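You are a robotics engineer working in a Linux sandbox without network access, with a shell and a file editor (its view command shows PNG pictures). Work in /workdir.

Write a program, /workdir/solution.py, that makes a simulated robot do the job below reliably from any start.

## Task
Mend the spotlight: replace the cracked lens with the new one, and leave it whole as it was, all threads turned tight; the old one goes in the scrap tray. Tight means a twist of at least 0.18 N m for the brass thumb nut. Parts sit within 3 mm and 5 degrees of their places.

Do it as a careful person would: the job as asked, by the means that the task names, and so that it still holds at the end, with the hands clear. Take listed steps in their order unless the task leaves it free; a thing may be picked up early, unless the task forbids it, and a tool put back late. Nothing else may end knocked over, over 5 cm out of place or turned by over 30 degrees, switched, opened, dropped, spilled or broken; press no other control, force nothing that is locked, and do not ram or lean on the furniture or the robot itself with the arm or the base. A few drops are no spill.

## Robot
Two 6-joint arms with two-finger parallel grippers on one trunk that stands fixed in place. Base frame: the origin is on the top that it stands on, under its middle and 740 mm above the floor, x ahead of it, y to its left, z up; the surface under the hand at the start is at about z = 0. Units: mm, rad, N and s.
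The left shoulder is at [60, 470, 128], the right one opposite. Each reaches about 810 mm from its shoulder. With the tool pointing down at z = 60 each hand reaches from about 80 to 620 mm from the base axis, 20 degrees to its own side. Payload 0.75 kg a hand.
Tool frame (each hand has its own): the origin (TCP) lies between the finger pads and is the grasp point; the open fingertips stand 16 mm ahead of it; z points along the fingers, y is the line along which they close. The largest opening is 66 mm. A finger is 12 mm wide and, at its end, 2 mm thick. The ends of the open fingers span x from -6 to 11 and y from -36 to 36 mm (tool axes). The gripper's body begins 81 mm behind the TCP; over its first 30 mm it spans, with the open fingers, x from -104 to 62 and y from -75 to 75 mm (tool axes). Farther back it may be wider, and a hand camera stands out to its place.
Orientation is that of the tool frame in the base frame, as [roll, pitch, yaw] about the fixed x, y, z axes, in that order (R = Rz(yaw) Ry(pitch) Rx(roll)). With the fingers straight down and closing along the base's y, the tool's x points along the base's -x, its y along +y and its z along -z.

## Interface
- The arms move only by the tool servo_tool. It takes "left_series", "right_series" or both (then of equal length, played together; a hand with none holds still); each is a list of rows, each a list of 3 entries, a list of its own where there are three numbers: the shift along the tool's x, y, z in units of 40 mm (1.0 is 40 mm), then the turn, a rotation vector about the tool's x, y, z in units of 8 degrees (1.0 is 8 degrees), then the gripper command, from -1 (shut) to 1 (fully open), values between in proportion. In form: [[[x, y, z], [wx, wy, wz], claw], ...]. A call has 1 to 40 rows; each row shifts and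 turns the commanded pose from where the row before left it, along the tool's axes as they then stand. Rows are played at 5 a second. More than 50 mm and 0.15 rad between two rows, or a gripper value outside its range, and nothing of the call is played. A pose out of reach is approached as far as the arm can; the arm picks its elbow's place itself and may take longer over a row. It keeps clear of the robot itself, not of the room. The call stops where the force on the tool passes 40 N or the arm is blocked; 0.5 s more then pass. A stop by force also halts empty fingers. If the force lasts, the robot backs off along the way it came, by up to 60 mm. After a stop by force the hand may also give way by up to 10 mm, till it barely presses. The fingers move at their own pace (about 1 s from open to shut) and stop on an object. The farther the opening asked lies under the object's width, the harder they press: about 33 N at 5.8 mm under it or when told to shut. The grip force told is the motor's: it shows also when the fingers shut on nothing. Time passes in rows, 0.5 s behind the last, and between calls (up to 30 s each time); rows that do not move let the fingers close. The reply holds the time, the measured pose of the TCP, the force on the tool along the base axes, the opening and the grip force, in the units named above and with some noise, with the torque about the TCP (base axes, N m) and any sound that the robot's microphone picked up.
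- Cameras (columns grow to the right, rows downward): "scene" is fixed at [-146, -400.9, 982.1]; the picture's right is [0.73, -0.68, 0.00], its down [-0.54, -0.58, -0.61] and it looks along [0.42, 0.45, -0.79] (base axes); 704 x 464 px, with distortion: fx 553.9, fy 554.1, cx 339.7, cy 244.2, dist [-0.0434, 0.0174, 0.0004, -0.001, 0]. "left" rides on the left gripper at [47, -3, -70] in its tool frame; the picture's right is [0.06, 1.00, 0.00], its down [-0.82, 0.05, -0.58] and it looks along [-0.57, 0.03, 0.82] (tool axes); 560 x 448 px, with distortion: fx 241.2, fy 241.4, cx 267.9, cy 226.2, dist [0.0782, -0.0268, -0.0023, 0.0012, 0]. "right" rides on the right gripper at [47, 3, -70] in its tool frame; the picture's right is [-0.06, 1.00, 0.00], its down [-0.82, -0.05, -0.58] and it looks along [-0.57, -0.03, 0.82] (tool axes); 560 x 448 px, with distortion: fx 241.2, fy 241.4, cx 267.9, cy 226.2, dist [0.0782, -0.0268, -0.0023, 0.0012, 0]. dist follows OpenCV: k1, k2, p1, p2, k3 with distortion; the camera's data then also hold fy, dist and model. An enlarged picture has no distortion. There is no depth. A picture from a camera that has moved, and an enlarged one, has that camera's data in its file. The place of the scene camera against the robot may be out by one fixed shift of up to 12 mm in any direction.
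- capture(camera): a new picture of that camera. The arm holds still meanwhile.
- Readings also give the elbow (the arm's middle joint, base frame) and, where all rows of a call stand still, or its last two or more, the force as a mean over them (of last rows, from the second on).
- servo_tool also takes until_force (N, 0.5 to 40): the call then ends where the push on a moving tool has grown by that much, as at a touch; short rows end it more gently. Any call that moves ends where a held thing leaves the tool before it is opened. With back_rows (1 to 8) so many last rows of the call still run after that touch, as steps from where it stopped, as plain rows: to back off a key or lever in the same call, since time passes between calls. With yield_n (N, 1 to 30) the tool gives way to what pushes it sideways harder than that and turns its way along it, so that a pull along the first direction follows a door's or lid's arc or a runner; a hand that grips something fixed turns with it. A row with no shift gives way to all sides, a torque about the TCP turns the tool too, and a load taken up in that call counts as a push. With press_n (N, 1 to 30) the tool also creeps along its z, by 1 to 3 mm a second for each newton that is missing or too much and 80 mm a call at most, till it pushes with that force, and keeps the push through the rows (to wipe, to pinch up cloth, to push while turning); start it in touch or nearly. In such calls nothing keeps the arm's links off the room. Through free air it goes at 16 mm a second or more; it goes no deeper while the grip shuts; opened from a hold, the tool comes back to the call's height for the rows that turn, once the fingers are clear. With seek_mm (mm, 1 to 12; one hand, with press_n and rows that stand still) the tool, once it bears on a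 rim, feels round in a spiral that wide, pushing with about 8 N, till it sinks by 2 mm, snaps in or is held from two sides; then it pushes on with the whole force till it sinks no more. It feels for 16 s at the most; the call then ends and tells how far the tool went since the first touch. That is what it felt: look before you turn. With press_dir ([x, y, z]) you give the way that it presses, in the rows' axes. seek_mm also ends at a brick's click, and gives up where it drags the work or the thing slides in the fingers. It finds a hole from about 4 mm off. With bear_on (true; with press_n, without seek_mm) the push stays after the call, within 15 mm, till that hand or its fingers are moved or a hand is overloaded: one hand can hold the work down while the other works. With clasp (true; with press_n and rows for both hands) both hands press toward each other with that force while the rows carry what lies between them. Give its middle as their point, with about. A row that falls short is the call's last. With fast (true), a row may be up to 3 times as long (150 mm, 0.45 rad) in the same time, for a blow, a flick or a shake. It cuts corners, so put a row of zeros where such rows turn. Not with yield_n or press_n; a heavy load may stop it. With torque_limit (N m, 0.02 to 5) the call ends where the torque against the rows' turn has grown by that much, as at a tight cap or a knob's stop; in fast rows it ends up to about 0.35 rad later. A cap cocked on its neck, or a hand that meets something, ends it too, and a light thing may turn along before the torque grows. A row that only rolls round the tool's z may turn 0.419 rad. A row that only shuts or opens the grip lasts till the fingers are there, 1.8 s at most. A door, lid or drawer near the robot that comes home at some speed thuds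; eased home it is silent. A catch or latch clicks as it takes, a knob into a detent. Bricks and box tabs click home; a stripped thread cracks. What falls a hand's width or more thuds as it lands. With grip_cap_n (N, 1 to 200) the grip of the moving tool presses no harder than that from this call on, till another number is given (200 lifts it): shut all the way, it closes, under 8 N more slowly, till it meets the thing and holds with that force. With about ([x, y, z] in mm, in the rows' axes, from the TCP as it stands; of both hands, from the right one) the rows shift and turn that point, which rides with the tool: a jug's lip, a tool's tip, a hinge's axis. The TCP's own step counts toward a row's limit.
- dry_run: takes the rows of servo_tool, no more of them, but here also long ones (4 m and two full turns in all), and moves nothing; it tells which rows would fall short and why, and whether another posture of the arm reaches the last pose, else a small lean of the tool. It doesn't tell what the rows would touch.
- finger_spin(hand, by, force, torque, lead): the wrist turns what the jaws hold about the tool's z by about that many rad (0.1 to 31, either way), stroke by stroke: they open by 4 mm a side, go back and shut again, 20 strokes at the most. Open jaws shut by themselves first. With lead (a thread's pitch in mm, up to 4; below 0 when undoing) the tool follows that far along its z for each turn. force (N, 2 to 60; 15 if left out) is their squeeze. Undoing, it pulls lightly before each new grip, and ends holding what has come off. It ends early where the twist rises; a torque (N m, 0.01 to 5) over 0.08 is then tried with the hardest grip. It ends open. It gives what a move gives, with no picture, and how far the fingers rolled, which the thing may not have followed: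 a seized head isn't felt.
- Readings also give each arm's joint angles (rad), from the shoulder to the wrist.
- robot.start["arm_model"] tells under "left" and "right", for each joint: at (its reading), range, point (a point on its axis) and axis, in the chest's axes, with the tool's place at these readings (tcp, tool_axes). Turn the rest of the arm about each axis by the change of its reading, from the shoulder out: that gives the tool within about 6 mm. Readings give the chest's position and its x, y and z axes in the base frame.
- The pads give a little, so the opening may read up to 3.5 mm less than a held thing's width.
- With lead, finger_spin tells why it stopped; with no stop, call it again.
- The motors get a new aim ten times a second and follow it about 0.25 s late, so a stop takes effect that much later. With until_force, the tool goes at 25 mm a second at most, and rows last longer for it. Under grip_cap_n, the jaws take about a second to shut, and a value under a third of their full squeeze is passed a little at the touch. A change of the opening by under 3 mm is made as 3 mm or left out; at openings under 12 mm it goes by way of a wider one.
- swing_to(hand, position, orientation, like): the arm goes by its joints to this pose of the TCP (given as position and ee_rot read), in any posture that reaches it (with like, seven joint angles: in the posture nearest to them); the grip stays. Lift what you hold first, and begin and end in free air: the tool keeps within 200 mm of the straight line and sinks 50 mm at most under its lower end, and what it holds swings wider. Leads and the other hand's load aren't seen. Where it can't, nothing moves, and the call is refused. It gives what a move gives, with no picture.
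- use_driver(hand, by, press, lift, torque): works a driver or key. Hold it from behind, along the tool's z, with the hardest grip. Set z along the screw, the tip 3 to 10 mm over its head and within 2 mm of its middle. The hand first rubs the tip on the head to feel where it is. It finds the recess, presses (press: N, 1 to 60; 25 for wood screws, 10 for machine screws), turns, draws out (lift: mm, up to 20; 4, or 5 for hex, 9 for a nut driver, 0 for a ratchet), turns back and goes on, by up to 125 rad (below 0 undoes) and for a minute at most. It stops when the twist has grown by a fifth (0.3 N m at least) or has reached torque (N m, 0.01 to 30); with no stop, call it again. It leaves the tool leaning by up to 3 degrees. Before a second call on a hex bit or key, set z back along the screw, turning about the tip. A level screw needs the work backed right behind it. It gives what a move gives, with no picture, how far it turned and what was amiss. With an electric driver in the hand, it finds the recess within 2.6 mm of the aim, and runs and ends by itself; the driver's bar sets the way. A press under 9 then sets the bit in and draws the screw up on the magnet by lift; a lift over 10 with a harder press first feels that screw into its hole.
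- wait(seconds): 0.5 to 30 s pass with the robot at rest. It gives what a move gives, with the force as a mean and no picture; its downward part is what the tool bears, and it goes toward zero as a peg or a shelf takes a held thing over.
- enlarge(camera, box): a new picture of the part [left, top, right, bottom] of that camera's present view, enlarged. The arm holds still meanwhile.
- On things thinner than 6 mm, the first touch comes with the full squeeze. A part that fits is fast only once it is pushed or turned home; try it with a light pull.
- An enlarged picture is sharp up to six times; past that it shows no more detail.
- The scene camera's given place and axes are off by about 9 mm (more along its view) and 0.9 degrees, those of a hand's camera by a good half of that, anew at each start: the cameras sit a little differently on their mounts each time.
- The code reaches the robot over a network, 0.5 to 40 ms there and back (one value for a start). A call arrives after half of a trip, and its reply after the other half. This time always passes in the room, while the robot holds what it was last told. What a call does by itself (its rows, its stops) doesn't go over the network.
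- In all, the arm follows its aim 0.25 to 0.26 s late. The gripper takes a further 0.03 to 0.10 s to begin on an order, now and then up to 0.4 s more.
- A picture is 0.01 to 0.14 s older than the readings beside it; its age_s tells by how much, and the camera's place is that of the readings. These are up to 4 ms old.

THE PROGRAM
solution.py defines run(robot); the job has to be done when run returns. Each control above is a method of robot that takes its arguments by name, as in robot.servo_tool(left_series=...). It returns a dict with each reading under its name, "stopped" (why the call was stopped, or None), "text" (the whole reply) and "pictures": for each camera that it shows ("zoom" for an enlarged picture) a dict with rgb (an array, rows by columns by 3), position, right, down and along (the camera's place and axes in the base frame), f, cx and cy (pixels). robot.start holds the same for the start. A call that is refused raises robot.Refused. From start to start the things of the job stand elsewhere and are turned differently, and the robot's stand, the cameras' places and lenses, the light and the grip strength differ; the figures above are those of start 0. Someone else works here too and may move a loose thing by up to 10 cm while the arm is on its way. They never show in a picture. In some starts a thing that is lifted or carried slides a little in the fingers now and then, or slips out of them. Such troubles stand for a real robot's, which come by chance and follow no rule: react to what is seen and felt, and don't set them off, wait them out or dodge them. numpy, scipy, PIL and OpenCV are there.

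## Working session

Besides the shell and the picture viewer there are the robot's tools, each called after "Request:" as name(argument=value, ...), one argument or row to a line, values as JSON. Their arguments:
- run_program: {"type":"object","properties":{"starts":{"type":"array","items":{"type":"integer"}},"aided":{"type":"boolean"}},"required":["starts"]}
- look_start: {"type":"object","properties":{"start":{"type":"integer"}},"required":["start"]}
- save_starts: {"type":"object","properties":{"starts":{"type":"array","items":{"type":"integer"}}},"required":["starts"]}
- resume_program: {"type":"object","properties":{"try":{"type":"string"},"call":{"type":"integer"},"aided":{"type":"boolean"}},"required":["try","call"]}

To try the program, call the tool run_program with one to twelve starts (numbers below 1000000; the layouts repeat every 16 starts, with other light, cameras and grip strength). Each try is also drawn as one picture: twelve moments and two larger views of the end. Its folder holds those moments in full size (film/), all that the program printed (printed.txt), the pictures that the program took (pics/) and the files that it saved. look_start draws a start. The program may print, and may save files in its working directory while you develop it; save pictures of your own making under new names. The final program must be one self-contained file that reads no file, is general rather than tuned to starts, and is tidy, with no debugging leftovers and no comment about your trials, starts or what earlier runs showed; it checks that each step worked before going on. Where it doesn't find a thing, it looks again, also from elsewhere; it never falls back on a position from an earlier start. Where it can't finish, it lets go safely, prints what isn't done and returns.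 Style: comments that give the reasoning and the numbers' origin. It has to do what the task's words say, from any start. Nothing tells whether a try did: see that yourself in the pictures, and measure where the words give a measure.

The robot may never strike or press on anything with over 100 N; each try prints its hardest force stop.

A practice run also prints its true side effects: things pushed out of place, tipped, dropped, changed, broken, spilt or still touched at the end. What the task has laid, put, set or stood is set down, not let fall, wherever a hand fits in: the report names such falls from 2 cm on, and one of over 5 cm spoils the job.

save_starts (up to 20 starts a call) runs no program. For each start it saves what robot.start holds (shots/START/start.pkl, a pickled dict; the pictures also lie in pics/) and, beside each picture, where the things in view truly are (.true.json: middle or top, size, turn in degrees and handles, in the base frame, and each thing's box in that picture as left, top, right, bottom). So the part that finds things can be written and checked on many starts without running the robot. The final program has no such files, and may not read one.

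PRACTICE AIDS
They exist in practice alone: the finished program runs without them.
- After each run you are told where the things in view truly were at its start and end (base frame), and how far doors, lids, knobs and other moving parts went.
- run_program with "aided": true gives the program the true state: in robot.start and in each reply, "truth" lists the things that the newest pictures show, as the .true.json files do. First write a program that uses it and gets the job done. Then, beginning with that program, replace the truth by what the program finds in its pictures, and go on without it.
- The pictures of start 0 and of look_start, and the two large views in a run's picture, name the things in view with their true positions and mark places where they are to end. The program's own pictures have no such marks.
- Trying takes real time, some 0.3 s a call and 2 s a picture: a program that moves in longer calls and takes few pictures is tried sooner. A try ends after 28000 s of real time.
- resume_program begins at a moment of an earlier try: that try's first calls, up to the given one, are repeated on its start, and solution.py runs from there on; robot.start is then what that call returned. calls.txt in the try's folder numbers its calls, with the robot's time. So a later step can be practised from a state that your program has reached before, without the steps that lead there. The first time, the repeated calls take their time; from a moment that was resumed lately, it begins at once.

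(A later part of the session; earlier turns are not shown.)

```bash
cd /workdir/dev; cat src/i_work.py
```

```text
# ---------------------------------------------------------------- the work

STROKE = 2 * WOUND
LEAD = PITCH / (2 * np.pi)      # mm that a nut moves for each rad
RUN = THREAD_TOP - NUT_Z        # mm of thread that a nut has to run
TWIST = .28     # N m beyond the wrist's friction: well over the 0.18 asked, below the 0.5 at which the pads slip
NUT_OPENING = 34.       # any wider, the fingers would meet the shade's flaps as they go round a nut


class Job(Bench):

    def __init__(self, robot):
        super().__init__(robot)
        self.turning = {part: Turning(part) for part in self.parts}

    # -- taking things

    def room_for(self, arm, tools, width):
        """The clearance of the open hand at each of these poses and on its way in."""
        spheres = hand_spheres(opening_for(width))
        return np.min([self.room.clearance(arm, backed(tools, back), spheres) for back in (0, 35)], axis=0)

    def fitting_hold(self, part):
        """The right hand's best hold on a standing part that is to be fitted: (its room, the hold)."""
        yaws = np.arange(24) * 15 * DEG if part.round else part.grip_yaw + np.array([0, np.pi])
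        # On a lens it may lean a little, about the fingertips and so that the pads stay upright.
        ways = list(itertools.product(yaws, (0, -12, 12) if part.solids is LENS else (0,)))
        holds = np.array([hand_down(0, 0, part.grip_z, yaw) @ shift(z=14) @ turned(y=lean) @ shift(z=-14)
                          for yaw, lean in ways])
        self.furnish(without=part)
        room = self.room_for(self.right, part.pose @ holds, part.width)
        # A long part is better put back with the same end forward.
        costs = [25 * (lean != 0) + 30 * (not part.round and yaw != yaws[0]) for yaw, lean in ways]
        best = np.argmin(costs + abs(self.right.posture(part.pose @ holds)[2]) + 3 * np.maximum(0, 22 - room))
        log('  grip', part.name, 'room', round(room[best]), 'roll', round(self.right.roll_at(part.pose @ holds[best]), 2), 'lean', ways[best][1])  #D
        return room[best], holds[best]

    def moving_hold(self, arm, part):
        """A hand's best hold on a part, however it lies, for getting it upright and into the open:
        (cost, room, the part's pose, the hold, its width)."""
        ways, choices = self.turning[part], []
        self.furnish(without=part)
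        for turn in range(0, 180, 15) if part.round else (0,):
            tools = part.pose @ turned(z=turn) @ ways.holds
            room = np.zeros(len(tools))
            for width in set(ways.widths):
                room[ways.widths == width] = self.room_for(arm, tools[ways.widths == width], width)
            costs = strain(raised(tools, 1.5), True) + ways.after + np.maximum(0, 22 - room) / 5 + NEVER * (room <= 0)
            best = costs.argmin()
            choices.append((costs[best], room[best], part.pose @ turned(z=turn), ways.holds[best], ways.widths[best]))
        return min(choices, key=lambda choice: choice[0])

    def measure(self, arm, part, pose, sigma, others=(), variants=()):
        """A close look at a part that should be at a pose, or else near one of its variants:
        where it is, or None."""
        picture = arm.look(part.corners(pose), 15)
        away = part.middle(pose) - picture.pose[:3, 3]

        def fit_from(start, span=0):
            fit = fit_things(picture, [(part.solids, start)], part.middle(start), sigma, WIDE[1:], others, span)
            return fit.score, fit.motion @ start

        # Rings that lie close together can be taken for each other, so the fit sets out from three distances.
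        steps = (0, 3.5, -3.5) if part.round else (0,)
        fits = [fit_from(shift(*(away * mm / np.linalg.norm(away))) @ pose) for mm in steps]
        if best_of(fits, 1)[0][0] < .65:
            fits += [fit_from(start, 70) for start in (pose, *variants)]
            fits += [fit_from(seen) for _, seen in best_of(fits, 6)]
        score, seen = best_of(fits, 1)[0]
        log('  measure', part.name, round(score, 2), len(fits), gap(pose @ shift(z=part.face_z), seen @ shift(z=part.face_z)) * KK)  #D
        keep('measure ' + part.name, picture, things=[(part.solids, seen)], others=others, guess=pose)  #D
        return self.judge(picture, part, seen) if score > .52 else None

    def confirm(self, arm, part, pose, sigma):
        """Where exactly a part is that should be at a pose."""
        seen = self.measure(arm, part, pose, sigma, self.stack(self.spot, without=part))
        if seen is None:
            part.lose(pose)
            raise Mishap(f'the {part.name} is not where it was')
        if seen[:3, 2] @ pose[:3, 2] < 0:
            part.pose, part.seated = seen, False
            raise Mishap(f'the {part.name} lies the other way up')
        return seen

    def shut_on(self, arm, part, width):
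        arm.grip(0)
        arm.gripped = arm.width
        if not max(width - 4.5, 1) < arm.width < width + 3.5:       # the pads give by up to 3.5 mm
            raise Mishap(f'the fingers missed the {part.name}')

    def grasp(self, arm, part, pose, hold, width, sigma):
        """From behind a hold: a last look, then in and shut."""
        arm.glide(backed(pose @ hold, standoff(part, hold)), (.8, 1.))
        seen = self.confirm(arm, part, pose, sigma)
        miss = arm.glide(seen @ hold)
        log('  at grip', miss * KK)  #D
        if arm.sink(arm.height + miss[2] + 1.5):
            raise Mishap(f'something keeps the fingers off the {part.name}')
        self.shut_on(arm, part, width)
        log('  shut', part.name, arm.width, arm.tool[:3, 3])  #D
        arm.load, part.held = part, inv(arm.tool) @ seen
        part.held[1, 3] -= (part.held @ hold)[1, 3]         # the fingers have centred it
        part.pose, part.seated = None, False

    def pick(self, arm, part, hold, width):
        """Takes a loose part. Someone may move it, so it is looked at twice on the way in."""
        arm.grip(opening_for(width))
        self.furnish()
        hovers = [backed(part.pose @ hold, standoff(part, hold) + more) for more in (55, 35, 10)]
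        self.travel(arm, hovers[np.minimum(self.room.clearance(arm, hovers, self.spheres(arm)), 15).argmax()])
        part.pose = self.confirm(arm, part, part.pose, six(5., (1., 1., 4.)))
        on_spotlight = part.bottom(part.pose) > 100
        self.grasp(arm, part, part.pose, hold, width, six(3., (.7, .7, 2.)))
        arm.rise(arm.height + (65 if on_spotlight else 35))     # it may be on a stud

    def take_off(self, part):
        """Lifts a part straight off the spotlight."""
        arm = self.right
        arm.grip(OPEN)
        hold = hand_down(0, 0, part.grip_z, part.grip_yaw or 0.)
        self.travel(arm, raised(self.spot @ part.seat @ hold, 45))
        self.sight(arm)
        self.grasp(arm, part, self.spot @ part.seat, hold, part.width, six(1.5, (.3, .3, .7)))
        arm.rise(arm.height + part.depth + 25, 4.)

    def make_ready(self, part):
        """Empties the hands, and sees to it that a loose part stands upright where the right hand can take it."""
        for _ in range(7):
            for arm in (self.left, self.right):
                if arm.load:
                    self.lay_down(arm)
            if part.pose is None and not part.seated:
                self.search(part)
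            if part.seated:
                return
            room = self.fitting_hold(part)[0] if part.stands(part.pose) else -np.inf
            if room > 8:
                return
            # The right hand has the first choice, as the left one must bring the part over afterward.
            arm, (cost, more_room, pose, hold, width) = min(
                ((arm, self.moving_hold(arm, part)) for arm in (self.right, self.left)),
                key=lambda choice: choice[1][0] + 2 * (choice[0] is self.left))
            log('  move', part.name, arm.side, 'cost', round(cost, 1), 'room', round(more_room), 'tilt', round(tilt_of(pose)), 'lean', lean_of(pose @ hold)[:2] / DEG, 'pinch', (hold @ PAD)[:3, 3], width)  #D
            if room > 0 and more_room < room + 4:
                return
            if cost > NEVER:
                part.lose(part.pose)
                raise Mishap(f'neither hand can get at the {part.name}')
            if not arm.sightings:
                arm.spot_guess = self.spot
                for picture in self.calibrate(arm):
                    self.room.carve(picture)
                continue
            part.pose = pose
            self.pick(arm, part, hold, width)
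        raise Mishap(f"the {part.name} won't stand upright")

    def take(self, part):
        """Gets a part into the right hand, from wherever it is."""
        self.make_ready(part)
        if not part.seated:
            self.pick(self.right, part, self.fitting_hold(part)[1], part.width)
        elif part in self.nuts:
            self.unscrew(part)
        else:
            self.take_off(part)

    def check_hold(self, arm):
        """A part may slide or swing between the pads, so its place in them is measured anew. True if it was seen."""
        part, pads, pose = arm.load, arm.tool @ PAD, arm.tool @ arm.load.held
        slides = [pads @ shift(z=mm) @ turned(y=turn) @ inv(pads) @ pose
                  for turn in range(-40, 41, 8) for mm in range(-4, 18, 3)]
        seen = self.measure(arm, part, pose, six(2., 1.), variants=slides)
        if seen is not None:
            part.held = inv(arm.tool) @ seen
        log('  held', part.held[:3, 3], 'tilt', round(180 - tilt_of(part.held), 1), 'w', arm.width)  #D
        return seen is not None

    # -- putting them down

    def let_go(self, arm, opening):
        arm.nudge(3 * UP)       # only takes the push off
        arm.load = None
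        arm.grip(opening)

    def set_down(self, arm, pose):
        part = arm.load
        self.travel(arm, raised(pose @ inv(part.held), 40))
        unsure = 0 if self.check_hold(arm) else 14      # mm that it may have slid unseen
        goal = pose @ inv(part.held)
        if np.linalg.norm(gap(arm.tool, goal)[3:]) > 12 * DEG:      # the room for that hasn't been checked
            raise Mishap(f'the {part.name} has swung round in the fingers')
        doubt = 7 + unsure + (180 - tilt_of(goal)) / 10      # the arm's errors were learnt with the fingers down
        arm.glide(raised(goal, doubt - 1), (.7, 1.))
        if not arm.sink(goal[2, 3] - 5 - doubt) or arm.height > goal[2, 3] + doubt:
            self.room.heights[self.room.covered(pose, 15, 15)] = 30     # so that another place is tried
            raise Mishap(f'the {part.name} finds no footing there')
        log('  down', part.name, gap(goal, arm.tool) * KK, 'tilt', round(tilt_of(pose)))  #D
        part.pose = moved(pose, gap(pose, arm.tool @ part.held) * (1, 1, 0, 0, 0, 1))
        self.let_go(arm, opening_for(arm.gripped))
        arm.nudge(-max(45, standoff(part, inv(part.held))) * arm.tool[:3, 2], 8.)

    def free_place(self, arm, rest, places, wish, taker=None, next_hold=None):
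        """The best pose for the held part to lie in, as in rest but at one of the places and turned about.
        It leaves room for the hand that is to take it next, and for the fingers round other loose parts."""
        part = arm.load
        self.furnish()
        spheres = np.vstack([hand_spheres(opening_for(arm.gripped)), load_spheres(part, part.held, 0)])
        places = places[self.room.distance[self.room.index(places)] > part.size.min() / 2 + 10]
        places = places[np.argsort(np.linalg.norm(places[:, :2] - wish[:2], axis=1))[:400]]
        costs = np.linalg.norm(places[:, :2] - wish[:2], axis=1)
        for other in self.parts:
            if other.pose is not None:
                apart = np.linalg.norm((places - other.pose[:3, 3])[:, :2], axis=1) - other.radius - part.radius
                costs += 3 * np.maximum(0, 35 - apart)
        choices = []
        for yaw in range(0, 360, 15) if len(places) else ():
            poses = np.array([turned(z=yaw) @ rest] * len(places))
            poses[:, :3, 3] += places - part.centre(poses[0]) * (1, 1, 0)
            tools = raised(poses @ inv(part.held), 2)
            clear = np.min([self.room.clearance(arm, raised(tools, up), spheres) for up in (0, 40)], axis=0)
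            total = costs + 12 * np.maximum(0, MARGIN - clear) + 15 * abs(arm.posture(tools)[2]) + 1e4 * (clear < 5)
            if taker:
                total += 10 * np.clip(MARGIN - self.room_for(taker, poses @ next_hold, part.width), 0, 60)
            choices.append((total.min(), clear[total.argmin()], poses[total.argmin()]))
        _, clear, pose = min(choices, key=lambda choice: choice[0], default=(0, 0, None))
        if clear < 5:
            raise Mishap(f'there is no room for the {part.name}')
        log('  place for', part.name, pose[:3, 3], 'tilt', round(tilt_of(pose)), 'lean', lean_of(pose @ inv(part.held))[:2] / DEG, 'clear', round(clear), 'cost', round(_))  #D
        return pose

    def lay_down(self, arm):
        """Sets the held part down on the bare table, upright or else in the way that leads there soonest."""
        part, ways = arm.load, self.turning[arm.load]
        hold = inv(part.held)
        way = np.argmin(strain(raised(ways.rests @ hold, 3)) + ways.left_to_do)
        if ways.left_to_do[way]:
            taker, next_hold = arm, ways.next_hold[way]
        else:
            yaw = np.arctan2(-hold[0, 1], hold[1, 1]) if part.round else part.grip_yaw
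            taker, next_hold = self.right, hand_down(0, 0, part.grip_z, yaw)
        wish = apply(self.spot, (-90, -190, 0) if arm is self.right else (-130, 90, 0))
        places = grid(np.arange(100, 560, 15), np.arange(-560, 400, 15)).reshape(-1, 3)
        self.set_down(arm, self.free_place(arm, ways.rests[way], places, wish, taker, next_hold))

    def park(self, part):
        self.make_ready(part)
        if part.seated:
            self.take(part)
            self.lay_down(self.right)

    def scrap(self, part):
        arm, tray = self.right, self.tray
        self.take(part)
        self.find_tray()
        places = apply(tray.pose, grid(np.arange(-15, 16, 5), np.arange(-30, 31, 5), TRAY_FLOOR).reshape(-1, 3))
        self.set_down(arm, self.free_place(arm, np.eye(4), places, tray.pose[:3, 3]))
        self.find_tray()
        if not self.in_tray(self.confirm(arm, part, part.pose, six(5., 1.))):
            raise Mishap(f'the {part.name} lies beside the tray')

    # -- putting them in

    def seating(self, part, seat):
        """The tool's pose that has the held part at a seat; a round one is put in with the fingers along y."""
        if part.round:
            seat = upright(*seat[:3, 3], yaw_of(hand_down(0, 0, 0) @ part.held))
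        return seat @ inv(part.held)

    def find_seat(self, part):
        """A close look at the spotlight's body, past the held part."""
        arm, spot = self.right, self.spot
        seat, half = spot @ part.seat, max(45, part.size[1] / 2)
        picture = arm.look(apply(spot, (0, part.seat[1, 3], DECK_Z + 15)) + corners_of(half, half), 5)
        others = self.stack(spot)[1:] + [(part.solids, arm.tool @ part.held)]
        fit = fit_things(picture, [(BODY, spot)], seat[:3, 3], six(1.5, .3), WIDE[2:], others)
        log('  seat', fit, gap(seat, fit.motion @ seat) * KK)  #D
        keep('seat ' + part.name, picture, things=[(BODY, fit.motion @ spot)], others=others)  #D
        return fit.motion @ seat if fit.score > .3 else seat

    def put_in(self, part, stop_above=0.):
        """Lowers the held part into its seat, or till it is stop_above it. The joints stick and jump by
        a mm or so, about the play of the parts, so where it catches it is lifted and tried again."""
        arm, entry = self.right, part.depth + stop_above
        aslant, aside = (4, 4) if part in self.nuts else (16, 12)       # a nut has to be turned about the tool's axis
        self.travel(arm, raised(self.seating(part, self.spot @ part.seat), entry + 24))
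        for attempt in range(8):
            if not self.check_hold(arm) or 180 - tilt_of(part.held) > aslant or abs(part.held[0, 3]) > aside:
                raise Mishap(f'the {part.name} has slid in the fingers')
            goal = self.seating(part, self.find_seat(part))
            miss = arm.glide(raised(goal, entry + 3), (.4, .5, .65, 1.))
            log('  poke', part.name, attempt, miss * KK)  #D
            arm.sink(goal[2, 3] + stop_above - 4)
            log('  ended', part.name, gap(arm.tool, goal) * KK, arm.force)  #D
            if arm.height < goal[2, 3] + stop_above + 2.5:
                return
            arm.rise(goal[2, 3] + entry + 28)
        raise Mishap(f"the {part.name} won't go into its place")

    def check_seat(self, part):
        """From above, with the hand clear. What has caught on a stud or a rim stands 6 mm high or aslant."""
        pose = self.spot @ part.seat
        seen = self.confirm(self.right, part, pose, six(3., 1.))
        if not self.sits(part, seen, 4):
            part.lose(seen)
            raise Mishap(f"the {part.name} doesn't sit in its place")

    def fit(self, part):
        arm = self.right
        self.take(part)
        self.put_in(part)
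        self.let_go(arm, OPEN)
        part.seated = True
        arm.rise(arm.height + 30)
        self.check_seat(part)

    # -- the nuts

    def wind_back(self, point, roll, miss):
        """Rolls the open fingers round a nut, making up half of what they were off last time."""
        arm = self.right
        if np.linalg.norm(miss[3:5]) > .7 * DEG:
            arm.nudge(miss * (0, 0, 0, .6, .6, 0))
        arm.roll(roll - arm.roll_at(arm.tool), .5 * miss[:3])
        log('  miss', gap(arm.tool, arm.rolled(point, roll)) * KK)  #D
        return gap(arm.tool, arm.rolled(point, roll))

    def unscrew(self, nut):
        """Stroke by stroke, till a light pull takes the nut off."""
        arm = self.right
        arm.grip(NUT_OPENING)
        self.travel(arm, raised(arm.rolled(apply(self.spot @ nut.seat, (0, 0, nut.grip_z)), WOUND), 45))
        self.sight(arm)
        point = apply(self.spot @ nut.seat, (0, 0, nut.grip_z))
        miss = arm.glide(arm.rolled(point, WOUND), (.4, .5, .65, 1.))
        for stroke in range(1, 14):
            log('  stroke', stroke, miss * KK)  #D
            self.shut_on(arm, nut, nut.width)
            arm.roll(-STROKE, LEAD * STROKE * UP)
            point[2] += LEAD * STROKE
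            if stroke * LEAD * STROKE > RUN:
                before, nut.held = arm.height, inv(arm.tool) @ upright(*point - nut.grip_z * UP)
                arm.nudge(9 * UP)       # some 20 N if the thread still holds
                state(arm, '  pulled')  #D
                if arm.height > before + 2:
                    arm.load, nut.seated = nut, False
                    arm.rise(arm.height + 30, 5.)
                    return
                arm.nudge(-9 * UP)
            arm.grip(NUT_OPENING)
            miss = self.wind_back(point, WOUND, miss)
        raise Trouble(f"the {nut.name} doesn't come off")

    def wind_on(self, angle, brisk, frictions):
        """Turns the gripped nut on by up to that angle; True if it has got tight."""
        arm = self.right
        # A stop takes effect 0.25 s late, and the twist grows by 1.2 N m a rad once the nut bears.
        if arm.roll(angle, -LEAD * angle * UP, .25 if brisk else .08, torque_limit=.12):
            frictions.append(arm.moment[2])
            return False
        twists = [0.]
        while len(twists) < 9 and arm.roll_at(arm.tool) < WOUND + .15:
            arm.roll(.06)
            twists.append(arm.moment[2] - np.median(frictions or [.15]))
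            log('    twist', np.round(twists, 2), arm.width)  #D
            if twists[-1] > TWIST and twists[-2] > TWIST / 2:       # one reading alone may be a jolt
                return True
        return False

    def fasten(self, nut):
        """Puts a nut on its stud, runs it down and tightens it."""
        arm = self.right
        self.take(nut)
        self.put_in(nut, RUN)
        point, sunk, frictions, miss = (arm.tool @ nut.held @ shift(z=nut.grip_z))[:3, 3], 0., [], np.zeros(6)
        arm.nudge(3 * UP)       # leaves a light push for the thread to take
        arm.load, nut.seated = None, True
        while True:
            roll = arm.roll_at(arm.tool)
            tight = self.wind_on(WOUND - roll, sunk + LEAD * STROKE < RUN - .3, frictions)
            sunk += LEAD * (arm.roll_at(arm.tool) - roll)
            state(arm, f'  sunk {sunk:.2f}')  #D
            arm.grip(NUT_OPENING)
            if tight:
                break
            if sunk > RUN + 3 * PITCH:
                raise Mishap(f"the {nut.name} doesn't get tight")
            miss = self.wind_back(point - sunk * UP, -WOUND, miss)
            self.shut_on(arm, nut, nut.width)
        arm.rise(arm.height + 30)
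        if sunk < RUN - 1.5:
            raise Mishap(f'the {nut.name} binds before it is down')
        self.check_seat(nut)

    # -- the whole job

    def back_off(self, arm):
        """After a mishap the hand goes straight back, with what it holds."""
        if not arm.load:
            arm.grip(min(OPEN, max(arm.width + 10, 30)))
        if arm.height < 250:
            self.furnish()
            now, then = self.room.clearance(arm, [arm.tool, backed(arm.tool, 45)], self.spheres(arm))
            if then > min(now, 10):
                arm.nudge(-45 * arm.tool[:3, 2], 8.)
        if arm.sightings:
            self.room.carve(arm.look(), doubt=2)

    def persist(self, step, part):
        mishaps = []
        while len(mishaps) < 10:
            try:
                for arm in (self.left, self.right) if mishaps else ():
                    self.back_off(arm)
                return step(part)
            except Mishap as mishap:
                mishaps.append(mishap)
                print(f'Trying again: {mishap}.')
                log('MISHAP', mishap)  #D
        raise Trouble(str(mishaps[-1]))

    def steps(self):
        """What is to be done, in its order: (words, step, part)."""
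        cover = [self.shade, self.retainer]
        return ([('bring the {} within reach', self.make_ready, self.new_lens)]
                + [('take the {} off', self.park, part) for part in self.nuts + cover]
                + [('put the {} in the scrap tray', self.scrap, self.old_lens)]
                + [('put the {} in its place', self.fit, part) for part in [self.new_lens] + cover[::-1]]
                + [('put the {} on and tighten it', self.fasten, nut) for nut in self.nuts])

    def withdraw(self, arm):
        """Sets down what the hand holds and takes it clear of everything."""
        try:
            if arm.load:
                self.back_off(arm)
                self.lay_down(arm)
            self.back_off(arm)
            self.travel(arm, arm.home)
        except (Mishap, Trouble) as trouble:
            print(f'The {arm.side} hand stays where it is: {trouble}.')


def run(robot):
    robot = Rec(robot)  #D
    job = Job(robot)
    work(job, job.steps())


def work(job, steps, fresh=True):
    try:
        if fresh:
            job.survey()
            savemap(job, 'map'); checkpoint(job, 's11')  #D
        while steps:
            log('STEP', steps[0][0].format(steps[0][2].name))  #D
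            job.persist(*steps[0][1:])
            steps.pop(0)
            checkpoint(job, f's{len(steps)}')  #D
        print('The spotlight is mended.')
    except (Mishap, Trouble) as trouble:
        log('TROUBLE', trouble)  #D
        print(f'Stopped: {trouble}. Not done: ' + '; '.join(words.format(part.name) for words, _, part in steps) + '.')
    for arm in (job.left, job.right):
        job.withdraw(arm)
    log('END')  #D
```

```bash
cd /workdir/dev; cat src/h_job.py
```

```text
# ---------------------------------------------------------------- looking round

def corners_of(half_x, half_y):
    return np.array(list(itertools.product((-half_x, half_x), (-half_y, half_y), (0,))))


class Bench:
    """What is where, and how the hands get there."""

    def __init__(self, robot):
        self.robot, self.room = robot, Room()
        self.right, self.left = Arm(robot, 'right'), Arm(robot, 'left')
        self.body = Part('spotlight', BODY, (85, 169, 200), oblong(42.5, 75), DECK_Z)
        self.tray = Part('scrap tray', TRAY, (120, 150, 30), oblong(60, 75), 30, is_red)
        # The fingertips are 17.5 mm ahead of the TCP. They end 5 mm above a nut's foot, 4 mm above the
        # lens's seat, 5 mm below the retainer's plate and half way down the shade's short flaps.
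        # The tipped poses are the faces of each part's convex hull.
        across, through = turned(z=90), turned(x=90)
        self.old_lens, self.new_lens = (
            Part(name, LENS, (52, 52, 18), disc(26), 18, width=52, grip_z=27.5, seat=shift(z=DECK_Z),
                 depth=SEAT_TOP - DECK_Z, tipped=[turned(y=turn) for turn in turns],
                 pinches=[(shift(z=z), 52) for z in (12, 6)])
            for name, turns in (('cracked lens', [90]), ('new lens', [90, 180])))      # scrap may lie on its back
        self.new_lens.seated = False
        self.retainer = Part('retainer', RETAINER, (56, 146, 23), oblong(27.75, 73.1, 21), 23, width=55.5,
                             grip_z=30.5, grip_yaw=np.pi / 2, seat=shift(z=DECK_Z), depth=STUD_TOP - DECK_Z,
                             tipped=[turned(y=90), turned(x=90), turned(x=180)],
                             pinches=[(shift(0, 0, 19.5) @ across, 55.5), (shift(0, 57, 11.5) @ across, 55.5)]
                             + [(shift(x, 57, 11.5) @ through, 23) for x in (-13, 13)])
        self.shade = Part('shade', SHADE, (76, 146, 53), oblong(27.9, 73.1, 22), 4, width=56, grip_z=31,
                          grip_yaw=0., seat=shift(z=SHADE_Z), depth=STUD_TOP - SHADE_Z,
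                          tipped=[turned(y=78.2), turned(x=132.6), turned(x=180)],
                          pinches=[(shift(z=20), 56), (shift(0, 52, 3) @ across, 56)]
                          + [(shift(x, 57, 2) @ through, 4) for x in (-15, 15)])
        self.nuts = [Part(name, NUT, (26, 26, 17), disc(13), 17, is_brass, width=26, grip_z=22.5,
                          seat=shift(0, side * STUD_Y, NUT_Z), depth=STUD_TOP - THREAD_TOP,
                          tipped=[turned(y=50), turned(y=90), turned(y=180)],
                          pinches=[(shift(z=z), 26) for z in (11.5, 14, 6.5)])
                     for name, side in (('right nut', -1), ('left nut', 1))]
        self.parts = [self.old_lens, self.new_lens, self.retainer, self.shade, *self.nuts]
        self.found = False

    @property
    def spot(self):
        return self.right.spot

    def stack(self, spot, without=None):
        """The spotlight as it is put together just now."""
        return [(BODY, spot)] + [(part.solids, spot @ part.seat) for part in self.parts
                                 if part.seated and part is not without]

    def known(self):
        """Each thing whose place is known, with its pose."""
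        things = [(part, part.pose) for part in self.parts + [self.tray] if part.pose is not None]
        if self.found:
            things += [(self.body, self.spot)] + [(part, self.spot @ part.seat) for part in self.parts if part.seated]
        return things

    def furnish(self, without=None):
        self.room.furnish([(part, pose) for part, pose in self.known() if part is not without])

    def spheres(self, arm):
        hand = hand_spheres(arm.width)
        return np.vstack([hand, load_spheres(arm.load, arm.load.held)]) if arm.load else hand

    def travel(self, arm, goal):
        other = self.left if arm is self.right else self.right
        if np.linalg.norm(gap(other.tool, other.home)[:3]) > 60 and goal is not arm.home:
            self.travel(other, other.home)
        self.furnish()
        poses, clear = self.room.route(arm, goal, self.spheres(arm))
        log('  travel', arm.side, arm.tool[:3, 3], '->', goal[:3, 3], 'roll', round(arm.roll_at(goal), 2), 'n', len(poses), 'top', round(max(p[2, 3] for p in poses)), 'min', round(clear.min()), np.round(clear[::2]).astype(int).tolist())  #D
        if clear[-1] < 0 or clear.min() < min(5, clear[0] - 3, clear[-1] - 3):
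            raise Mishap(f'the {arm.side} hand has no free way')
        # Where it is tight the arm goes slowly, so as not to cut corners.
        arm.go([pose for i, pose in enumerate(poses[1:], 1)
                if clear[max(0, i - 2):i + 3].min() < 16 or (len(poses) - i) % 2])

    def view_from(self, arm, place, z, turn=0., short=0.):
        """Takes the hand to height z, as nearly over a place, or so many mm short of it along the
        camera's view, as reach and obstacles allow."""
        self.furnish()
        bearing, far = arm.bearing(place), np.linalg.norm(place[:2] - arm.shoulder[:2])
        out = np.array([np.cos(bearing), np.sin(bearing)])
        # Kept short of the place, the camera has to face it more squarely.
        choices = [(back + up, arm.rolled((*(arm.shoulder[:2] + (max(far, 200) - back) * out), z + up),
                                          turn * np.interp(back, (40, 120), (1, .35))) @ shift(x=short))
                   for back in range(0, 400, 20) for up in (0, 30, 60, 90)]
        clear = self.room.clearance(arm, [pose for _, pose in choices], self.spheres(arm))
        costs = [cost + NEVER * 100 * (not arm.reaches(pose)) for cost, pose in choices]
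        best = np.argmin(costs + 30 * np.maximum(0, MARGIN - clear))
        if clear[best] > 5 and arm.reaches(choices[best][1]):
            self.travel(arm, choices[best][1])

    def scene(self):
        picture = Picture(self.robot.capture(camera='scene')['pictures']['scene'])
        picture.tint = chroma(picture) - table_chroma(picture)
        return self.align(picture) if self.found else picture

    def align(self, picture):
        """Sets a camera's pose right by the spotlight."""
        pivot = apply(self.spot, SPOT_PIVOT)
        fit = fit_things(picture, self.stack(self.spot), pivot, six(3., .3), span=30)
        log('scene', fit, apply(fit.motion, pivot) - pivot)  #D
        keep('scene', picture, things=self.stack(fit.motion @ self.spot))  #D
        if fit.score > .35:
            picture.pose = inv(fit.motion) @ picture.pose
        return picture

    def hunt(self, arm, hints, z, recognise, short=0.):
        """Looks over each hinted place, then all over the top, till recognise(picture) gives something."""
        tour = [np.array([x, y * np.sign(arm.shoulder[1])])
                for x, y in ((250, 300), (450, 400), (450, 150), (330, -80), (160, 0), (160, 200))]
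        views = [(hint, turn) for hint in hints for turn in (0., 1.5)] + [(place, 0.) for place in tour]
        for place, turn in views:
            self.view_from(arm, place, z, turn, short)
            found = recognise(arm.look())
            if found is not None:
                return found
        return None

    # -- the spotlight

    def nut_pairs(self, picture):
        """Poses of the spotlight that two bright nut heads, the studs' distance apart, speak for."""
        head = Part('nut', NUT, (26, 26, 17), disc(13), 17, is_bright)
        heads = [found for found in outline_search(picture, head, NUT_Z, (300, -50), 400) if found[0] > .5]
        pairs = []
        for (first, a), (second, b) in itertools.combinations(heads, 2):
            way = b[:2, 3] - a[:2, 3]
            if abs(np.linalg.norm(way) - 2 * STUD_Y) < 18:
                pairs.append((min(first, second),
                              upright(*(a[:2, 3] + way / 2), 0, wrap(np.arctan2(-way[0], way[1]), np.pi))))
        return [pose for _, pose in best_of(pairs, 4)], [pose for _, pose in heads]

    def recognise_spotlight(self, picture):
        # The leaflet shows nuts too; only the real thing has all its edges in the right places.
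        for pose in self.nut_pairs(picture)[0]:
            fit = fit_things(picture, self.stack(pose), apply(pose, SPOT_PIVOT), six(10., 5.), WIDE[1:])
            log('candidate', pose[:2, 3], fit)  #D
            if fit.score > .45:
                return picture, fit.motion @ pose, fit
        return None

    def sight(self, arm, rough=False):
        """Measures the spotlight from where the hand is, and learns the arm's errors from that."""
        seen = arm.spot
        if rough:       # an arm that doesn't know its errors yet may have it 10 degrees (45 px) off
            seen = fit_things(arm.look(), self.stack(seen), apply(seen, SPOT_PIVOT), six(15., 5.), WIDE[1:],
                              span=45).motion @ seen
        picture = arm.look(apply(seen, corners_of(42, 78) + [[DECK_Z * UP], [200 * UP]]).reshape(-1, 3), 12)
        fit = fit_things(picture, self.stack(seen), apply(seen, SPOT_PIVOT), six(5., 3.) if rough else six(3., 1.5),
                         WIDE[2:] if rough else NARROW, span=15)
        seen = fit.motion @ seen
        log('sight', arm.side, fit, gap(arm.spot @ shift(*SPOT_PIVOT), seen @ shift(*SPOT_PIVOT)) * KK)  #D
        keep('sight', picture, things=self.stack(seen))  #D
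        if fit.score > .45:
            arm.learn(picture, seen @ shift(*SPOT_PIVOT), fit, True)
        return fit.score > .45

    def calibrate(self, arm):
        """Sightings with the wrist rolled far apart tell the joints' errors from the camera's.
        Gives the pictures that it took on the way."""
        own_side = np.sign(arm.shoulder[1])
        for x, y in ((-90, 200), (-160, 90), (60, 250), (-100, 380)):       # the fingers show best over bare table
            self.view_from(arm, apply(self.spot, (x, y * own_side, 0)), 270)
            if arm.learn_fingers():
                break
        else:
            raise Trouble(f"the {arm.side} hand's camera doesn't show the fingers")
        pictures, good = [arm.view, arm.look()], 0
        for y, z, turn in ((0, 270, 0.), (-30, 260, 1.), (20, 250, -1.2), (-55, 240, -2.6), (45, 235, 2.2), (0, 290, -.4)):
            self.view_from(arm, apply(arm.spot, (0, y, 0)), z, turn)
            good += self.sight(arm, rough=good < 3)
            pictures.append(arm.look())
        log('errors', arm.errors[:6] / DEG, arm.errors[6:10] * 1e3, arm.errors[10:16] * KK, arm.spot[:2, 3], yaw_of(arm.spot) / DEG)  #D
        if good < 3:
            raise Trouble(f"the {arm.side} hand's camera doesn't get a clear view of the spotlight")
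        arm.adopt(self.spot)
        return [arm.place(picture) for picture in pictures]

    def survey(self):
        """Finds the spotlight, the tray and the new lens, and maps what else stands about."""
        arm, scene = self.right, self.scene()
        self.room.carve(scene, doubt=8)
        self.room.carve(arm.view, doubt=12)
        found = self.recognise_spotlight(arm.view)
        if found is None:
            hints = self.nut_pairs(scene)[0][:1] + self.nut_pairs(arm.view)[1][:2]
            found = self.hunt(arm, [pose[:2, 3] for pose in hints], 290, self.recognise_spotlight)
        if found is None:
            raise Trouble('the spotlight is nowhere to be seen')
        picture, seen, fit = found
        arm.spot_guess = upright(*apply(seen, SPOT_PIVOT)[:2], 0, yaw_of(seen))
        arm.learn(picture, seen @ shift(*SPOT_PIVOT), fit, True)
        self.found = True
        pictures = self.calibrate(arm)
        pictures += [self.align(scene), self.scene()]
        self.room.forget()
        for picture in pictures:
            self.room.carve(picture)
        for part in (self.tray, self.new_lens):
            finds = [found for picture in pictures for found in outline_search(picture, part, 0, (300, -50), 450)[:1]]
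            score, part.pose = max(finds, key=lambda found: found[0], default=(0, None))
            log('survey', part.name, round(score, 2), None if part.pose is None else part.pose[:2, 3])  #D
            if score < .8 and part is self.tray:
                self.find_tray()
            elif score < .8:
                part.lose(part.pose)
                self.search(part)
            self.room.lift_out(part)

    # -- loose things

    def in_tray(self, pose):
        return self.tray.pose is not None and self.tray.face(*apply(inv(self.tray.pose), pose[:3, 3])[:2])

    def sits(self, part, pose, high):
        """Whether a pose is that of the part's seat, or up to so many mm above it."""
        off = gap(self.spot @ part.seat, pose)
        return (np.hypot(*off[:2]) < 3 and -4 < off[2] < high and tilt_of(pose) < 5
                and (part.round or abs(wrap(off[5], np.pi)) < 5 * DEG))

    def find_tray(self):
        """Looks whether the tray is where it was, and finds it if it isn't."""
        def recognise(picture):
            self.room.carve(picture, doubt=2)
            for score, pose in outline_search(picture, self.tray, 0, arm.tool[:2, 3], 330)[:1]:
                in_view = picture.shows(apply(pose, grid(np.linspace(-60, 60, 9), np.linspace(-75, 75, 9), 30)))
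                log('  tray', round(score, 2), round(in_view.mean(), 2), pose[:2, 3])  #D
                if score > .58 * max(in_view.mean(), .5):
                    return pose
            return None

        arm = self.right
        pose = self.hunt(arm, [] if self.tray.pose is None else [self.tray.pose[:2, 3]], 180, recognise)
        if pose is None:
            raise Trouble('the scrap tray is nowhere to be seen')
        self.tray.pose = pose

    def judge(self, picture, part, pose):
        """A lens has the same outline both ways up, but only its top has rings, and the cracked one is brown.
        Gives a part's pose, turned over if need be, or None if what is seen is the other lens."""
        eye, over = apply(inv(pose), picture.pose[:3, 3]) - 9 * UP, shift(z=18) @ turned(y=180)
        if part.solids is not LENS or abs(eye[2]) < .5 * np.linalg.norm(eye):
            return pose
        face = pose if eye[2] > 0 else pose @ over

        def colour(z, r):
            return np.log(np.median(picture.sample(picture.smooth, apply(face, around(0, 0, z, r, .7)[:, :3])), 0) + 3)

        # The rings make the brightness ripple by 10 %; the brown glass has 35 % less blue than the rim.
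        glass = np.array([colour(16, r) for r in np.arange(5, 18, .25)])
        ripple = np.std(glass[:, 1] - ndimage.gaussian_filter1d(glass[:, 1], 4, mode='nearest'))
        _, green, blue = glass.mean(0) - colour(18, 24)
        log('  judge', round(ripple, 3), round(blue - green, 2))  #D
        if (blue - green < -.22) != (part is self.old_lens):
            return None
        return pose if part is self.old_lens else face if ripple > .015 else face @ over

    def identify(self, picture, part, guesses, span, sigma):
        """The pose of a part that a close picture shows within span mm of one of the guesses, or None."""
        others = [(other.solids, pose) for other, pose in self.known()]
        for other, pose in self.known():
            if other.solids is part.solids:
                picture.hide(apply(pose, other.outline))
        eye, slid = picture.pose[:3, 3], []
        for guess in guesses:
            centre = part.centre(guess)
            motion, votes = slide_search(picture, edges_in_view(picture, [(part.solids, guess)], others),
                                         int(span * picture.f[0] / np.linalg.norm(centre - eye)))
            way = picture.on_level(picture.project(apply(motion, centre)), centre[2])[0] - centre
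            slid.append((votes, shift(*way) @ guess))
        found = []
        info = []  #D
        for _, guess in best_of(slid, 14 + len(slid) // 50):
            seen = guess
            for reaches in (WIDE, WIDE[2:]):
                fit = fit_things(picture, [(part.solids, seen)], part.centre(seen), sigma, reaches, others)
                seen = fit.motion @ seen
            # A wrong way up may match as well, but then it floats or is sunk into what it lies on.
            off = np.r_[part.bottom(seen) - part.bottom(guess), np.linalg.norm(gap(guess, seen)[3:5])]
            found.append((fit.score * min(1, fit.count / 50) - .01 * ((off / sigma[2:4]) ** 2).sum(), seen))
            info.append((round(float(found[-1][0]), 2), fit.count, round(tilt_of(guess)), np.round(off * (1, 57.3), 1).tolist()))  #D
        score, seen = best_of(found, 1)[0]
        log('  identify', part.name, len(guesses), sorted(info)[::-1][:4], part.centre(seen), round(tilt_of(seen)))  #D
        keep('identify ' + part.name, picture, things=[(part.solids, seen)], others=others, guesses=guesses, span=span, sigma=sigma)  #D
        return self.judge(picture, part, seen) if score > .56 else None

    def patches(self, picture, part):
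        """The patches of a picture that may be a missing part, each as the points of the table that it hides."""
        self.furnish(without=self.tray)
        area = np.prod(np.sort(part.size)[1:]) / Room.CELL ** 2
        patches = [patch for patch in self.room.strangers(picture) if .12 * area < len(patch) < 6 * area]
        # Beside other things the map is of no help, but the part's outline may be.
        was = picture.pose[:3, 3] if part.last is None else part.last[:3, 3]
        for score, pose in outline_search(picture, part, 0, was[:2], 350)[:4]:
            patch = picture.on_level(picture.project(apply(pose, part.outline)), 0)
            taken = [other.mean(0) for other in patches] + [picture.on_level(picture.project(
                other.centre(at)), 0)[0] for other, at in self.known() if other is not self.tray]
            if score > .6 and cdist([patch.mean(0)], taken).min() > part.radius:
                patches.append(patch)
        return sorted(patches, key=lambda patch: np.linalg.norm(patch.mean(0) - was))[:3]

    def on_table(self, arm, picture, part):
        """The pose of a part that lies any way up on the table or in the tray, or None."""
        eye, around_it = picture.pose[:3, 3], (.4 * part.radius + 12) * np.r_[np.eye(3), -np.eye(3)]

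        def behind(patch, poses):
            """Shifts each pose so that the part hides that patch."""
            corners = np.array([part.corners(pose) for pose in poses]) - eye
            scale = -eye[2] / np.minimum(corners[..., 2:], -20)
            ways = (patch.mean(0) - eye - (corners * scale).mean(1)) / scale.mean(1)
            return [shift(*way[:2]) @ pose for way, pose in zip(ways, poses)]

        for rank, patch in enumerate(self.patches(picture, part)):
            floor = TRAY_FLOOR * self.in_tray(shift(*patch.mean(0)))
            close = arm.look((patch[:, None] + around_it).reshape(-1, 3), 5)
            seen = self.identify(close, part, behind(patch, raised(part.lies(), floor)), .4 * part.radius + 6,
                                 six((4, 4, 2), (2, 2, 6)))
            if seen is None and rank == 0:
                seen = self.identify(close, part, behind(patch, raised(part.leans(), 4)), .7 * part.radius + 6, six(7., 8.))
            if seen is not None:
                return seen
        return None

    def on_spotlight(self, part):
        """The pose of a part that lies in its seat, has caught above it or lies beside it, or None."""
        arm = self.right
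        for turn in (0., 1.4):
            self.view_from(arm, self.spot[:3, 3], 255, turn)
            picture = self.align(arm.look(apply(self.spot, corners_of(55, 90) + [[DECK_Z * UP], [190 * UP]]).reshape(-1, 3)))
            # The rings and straight edges that belong there must not be taken for the part's.
            for edge in edges_in_view(picture, self.stack(self.spot)):
                picture.hide(edge[:3] + np.outer((-2.5, 2.5), edge[3:]))
            if self.old_lens.seated or self.new_lens.seated:
                picture.hide(apply(self.spot, around(0, 0, DECK_Z + 16, 22, 5)[:, :3]))
            picture.free = cv2.erode(picture.free, np.ones((5, 5)))
            if part.round:
                guesses = [raised(part.seat, part.depth)] + list(raised(part.lies(), max(part.seat[2, 3], SEAT_TOP)))
                guesses += list(raised(part.rests, DECK_Z))
            else:
                guesses = [raised(part.seat, share * part.depth) @ turned(x=tilt, z=yaw) for yaw in range(-24, 25, 8)
                           for share, tilt in ((0, 0), (1, 0), (.5, -12), (.5, 12))]
            seen = self.identify(picture, part, self.spot @ guesses, 75 if part.round else 30, six(6., 6.))
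            if seen is not None:
                return seen
        return None

    def search(self, part):
        """Finds a part that has gone missing."""
        last = part.last
        if last is not None and last[2, 3] > 100 and np.linalg.norm((last - self.spot)[:2, 3]) < 150:
            part.pose = self.on_spotlight(part)
        if part.pose is None:
            hints = [] if last is None else [last[:2, 3]]
            hints += [patch.mean(0)[:2] for patch in self.patches(self.scene(), part)]
            arms = [arm for arm in (self.right, self.left) if arm.sightings]
            for arm in sorted(arms, key=lambda arm: hints and np.linalg.norm(hints[0] - arm.shoulder[:2])):
                part.pose = self.hunt(arm, hints, 210, lambda picture: self.on_table(arm, picture, part), 50)
                if part.pose is not None:
                    break
            else:
                raise Trouble(f'the {part.name} is nowhere to be seen')
        if not part.round and last is not None:     # most likely it has the same end forward
            part.pose = min((part.pose @ turned(z=turn) for turn in (0, 180)),
                            key=lambda pose: np.linalg.norm(gap(last, pose)[3:]))
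        if self.sits(part, part.pose, 9 if part in self.nuts else 4):      # a nut may rest on top of the thread
            part.pose, part.seated = None, True
```

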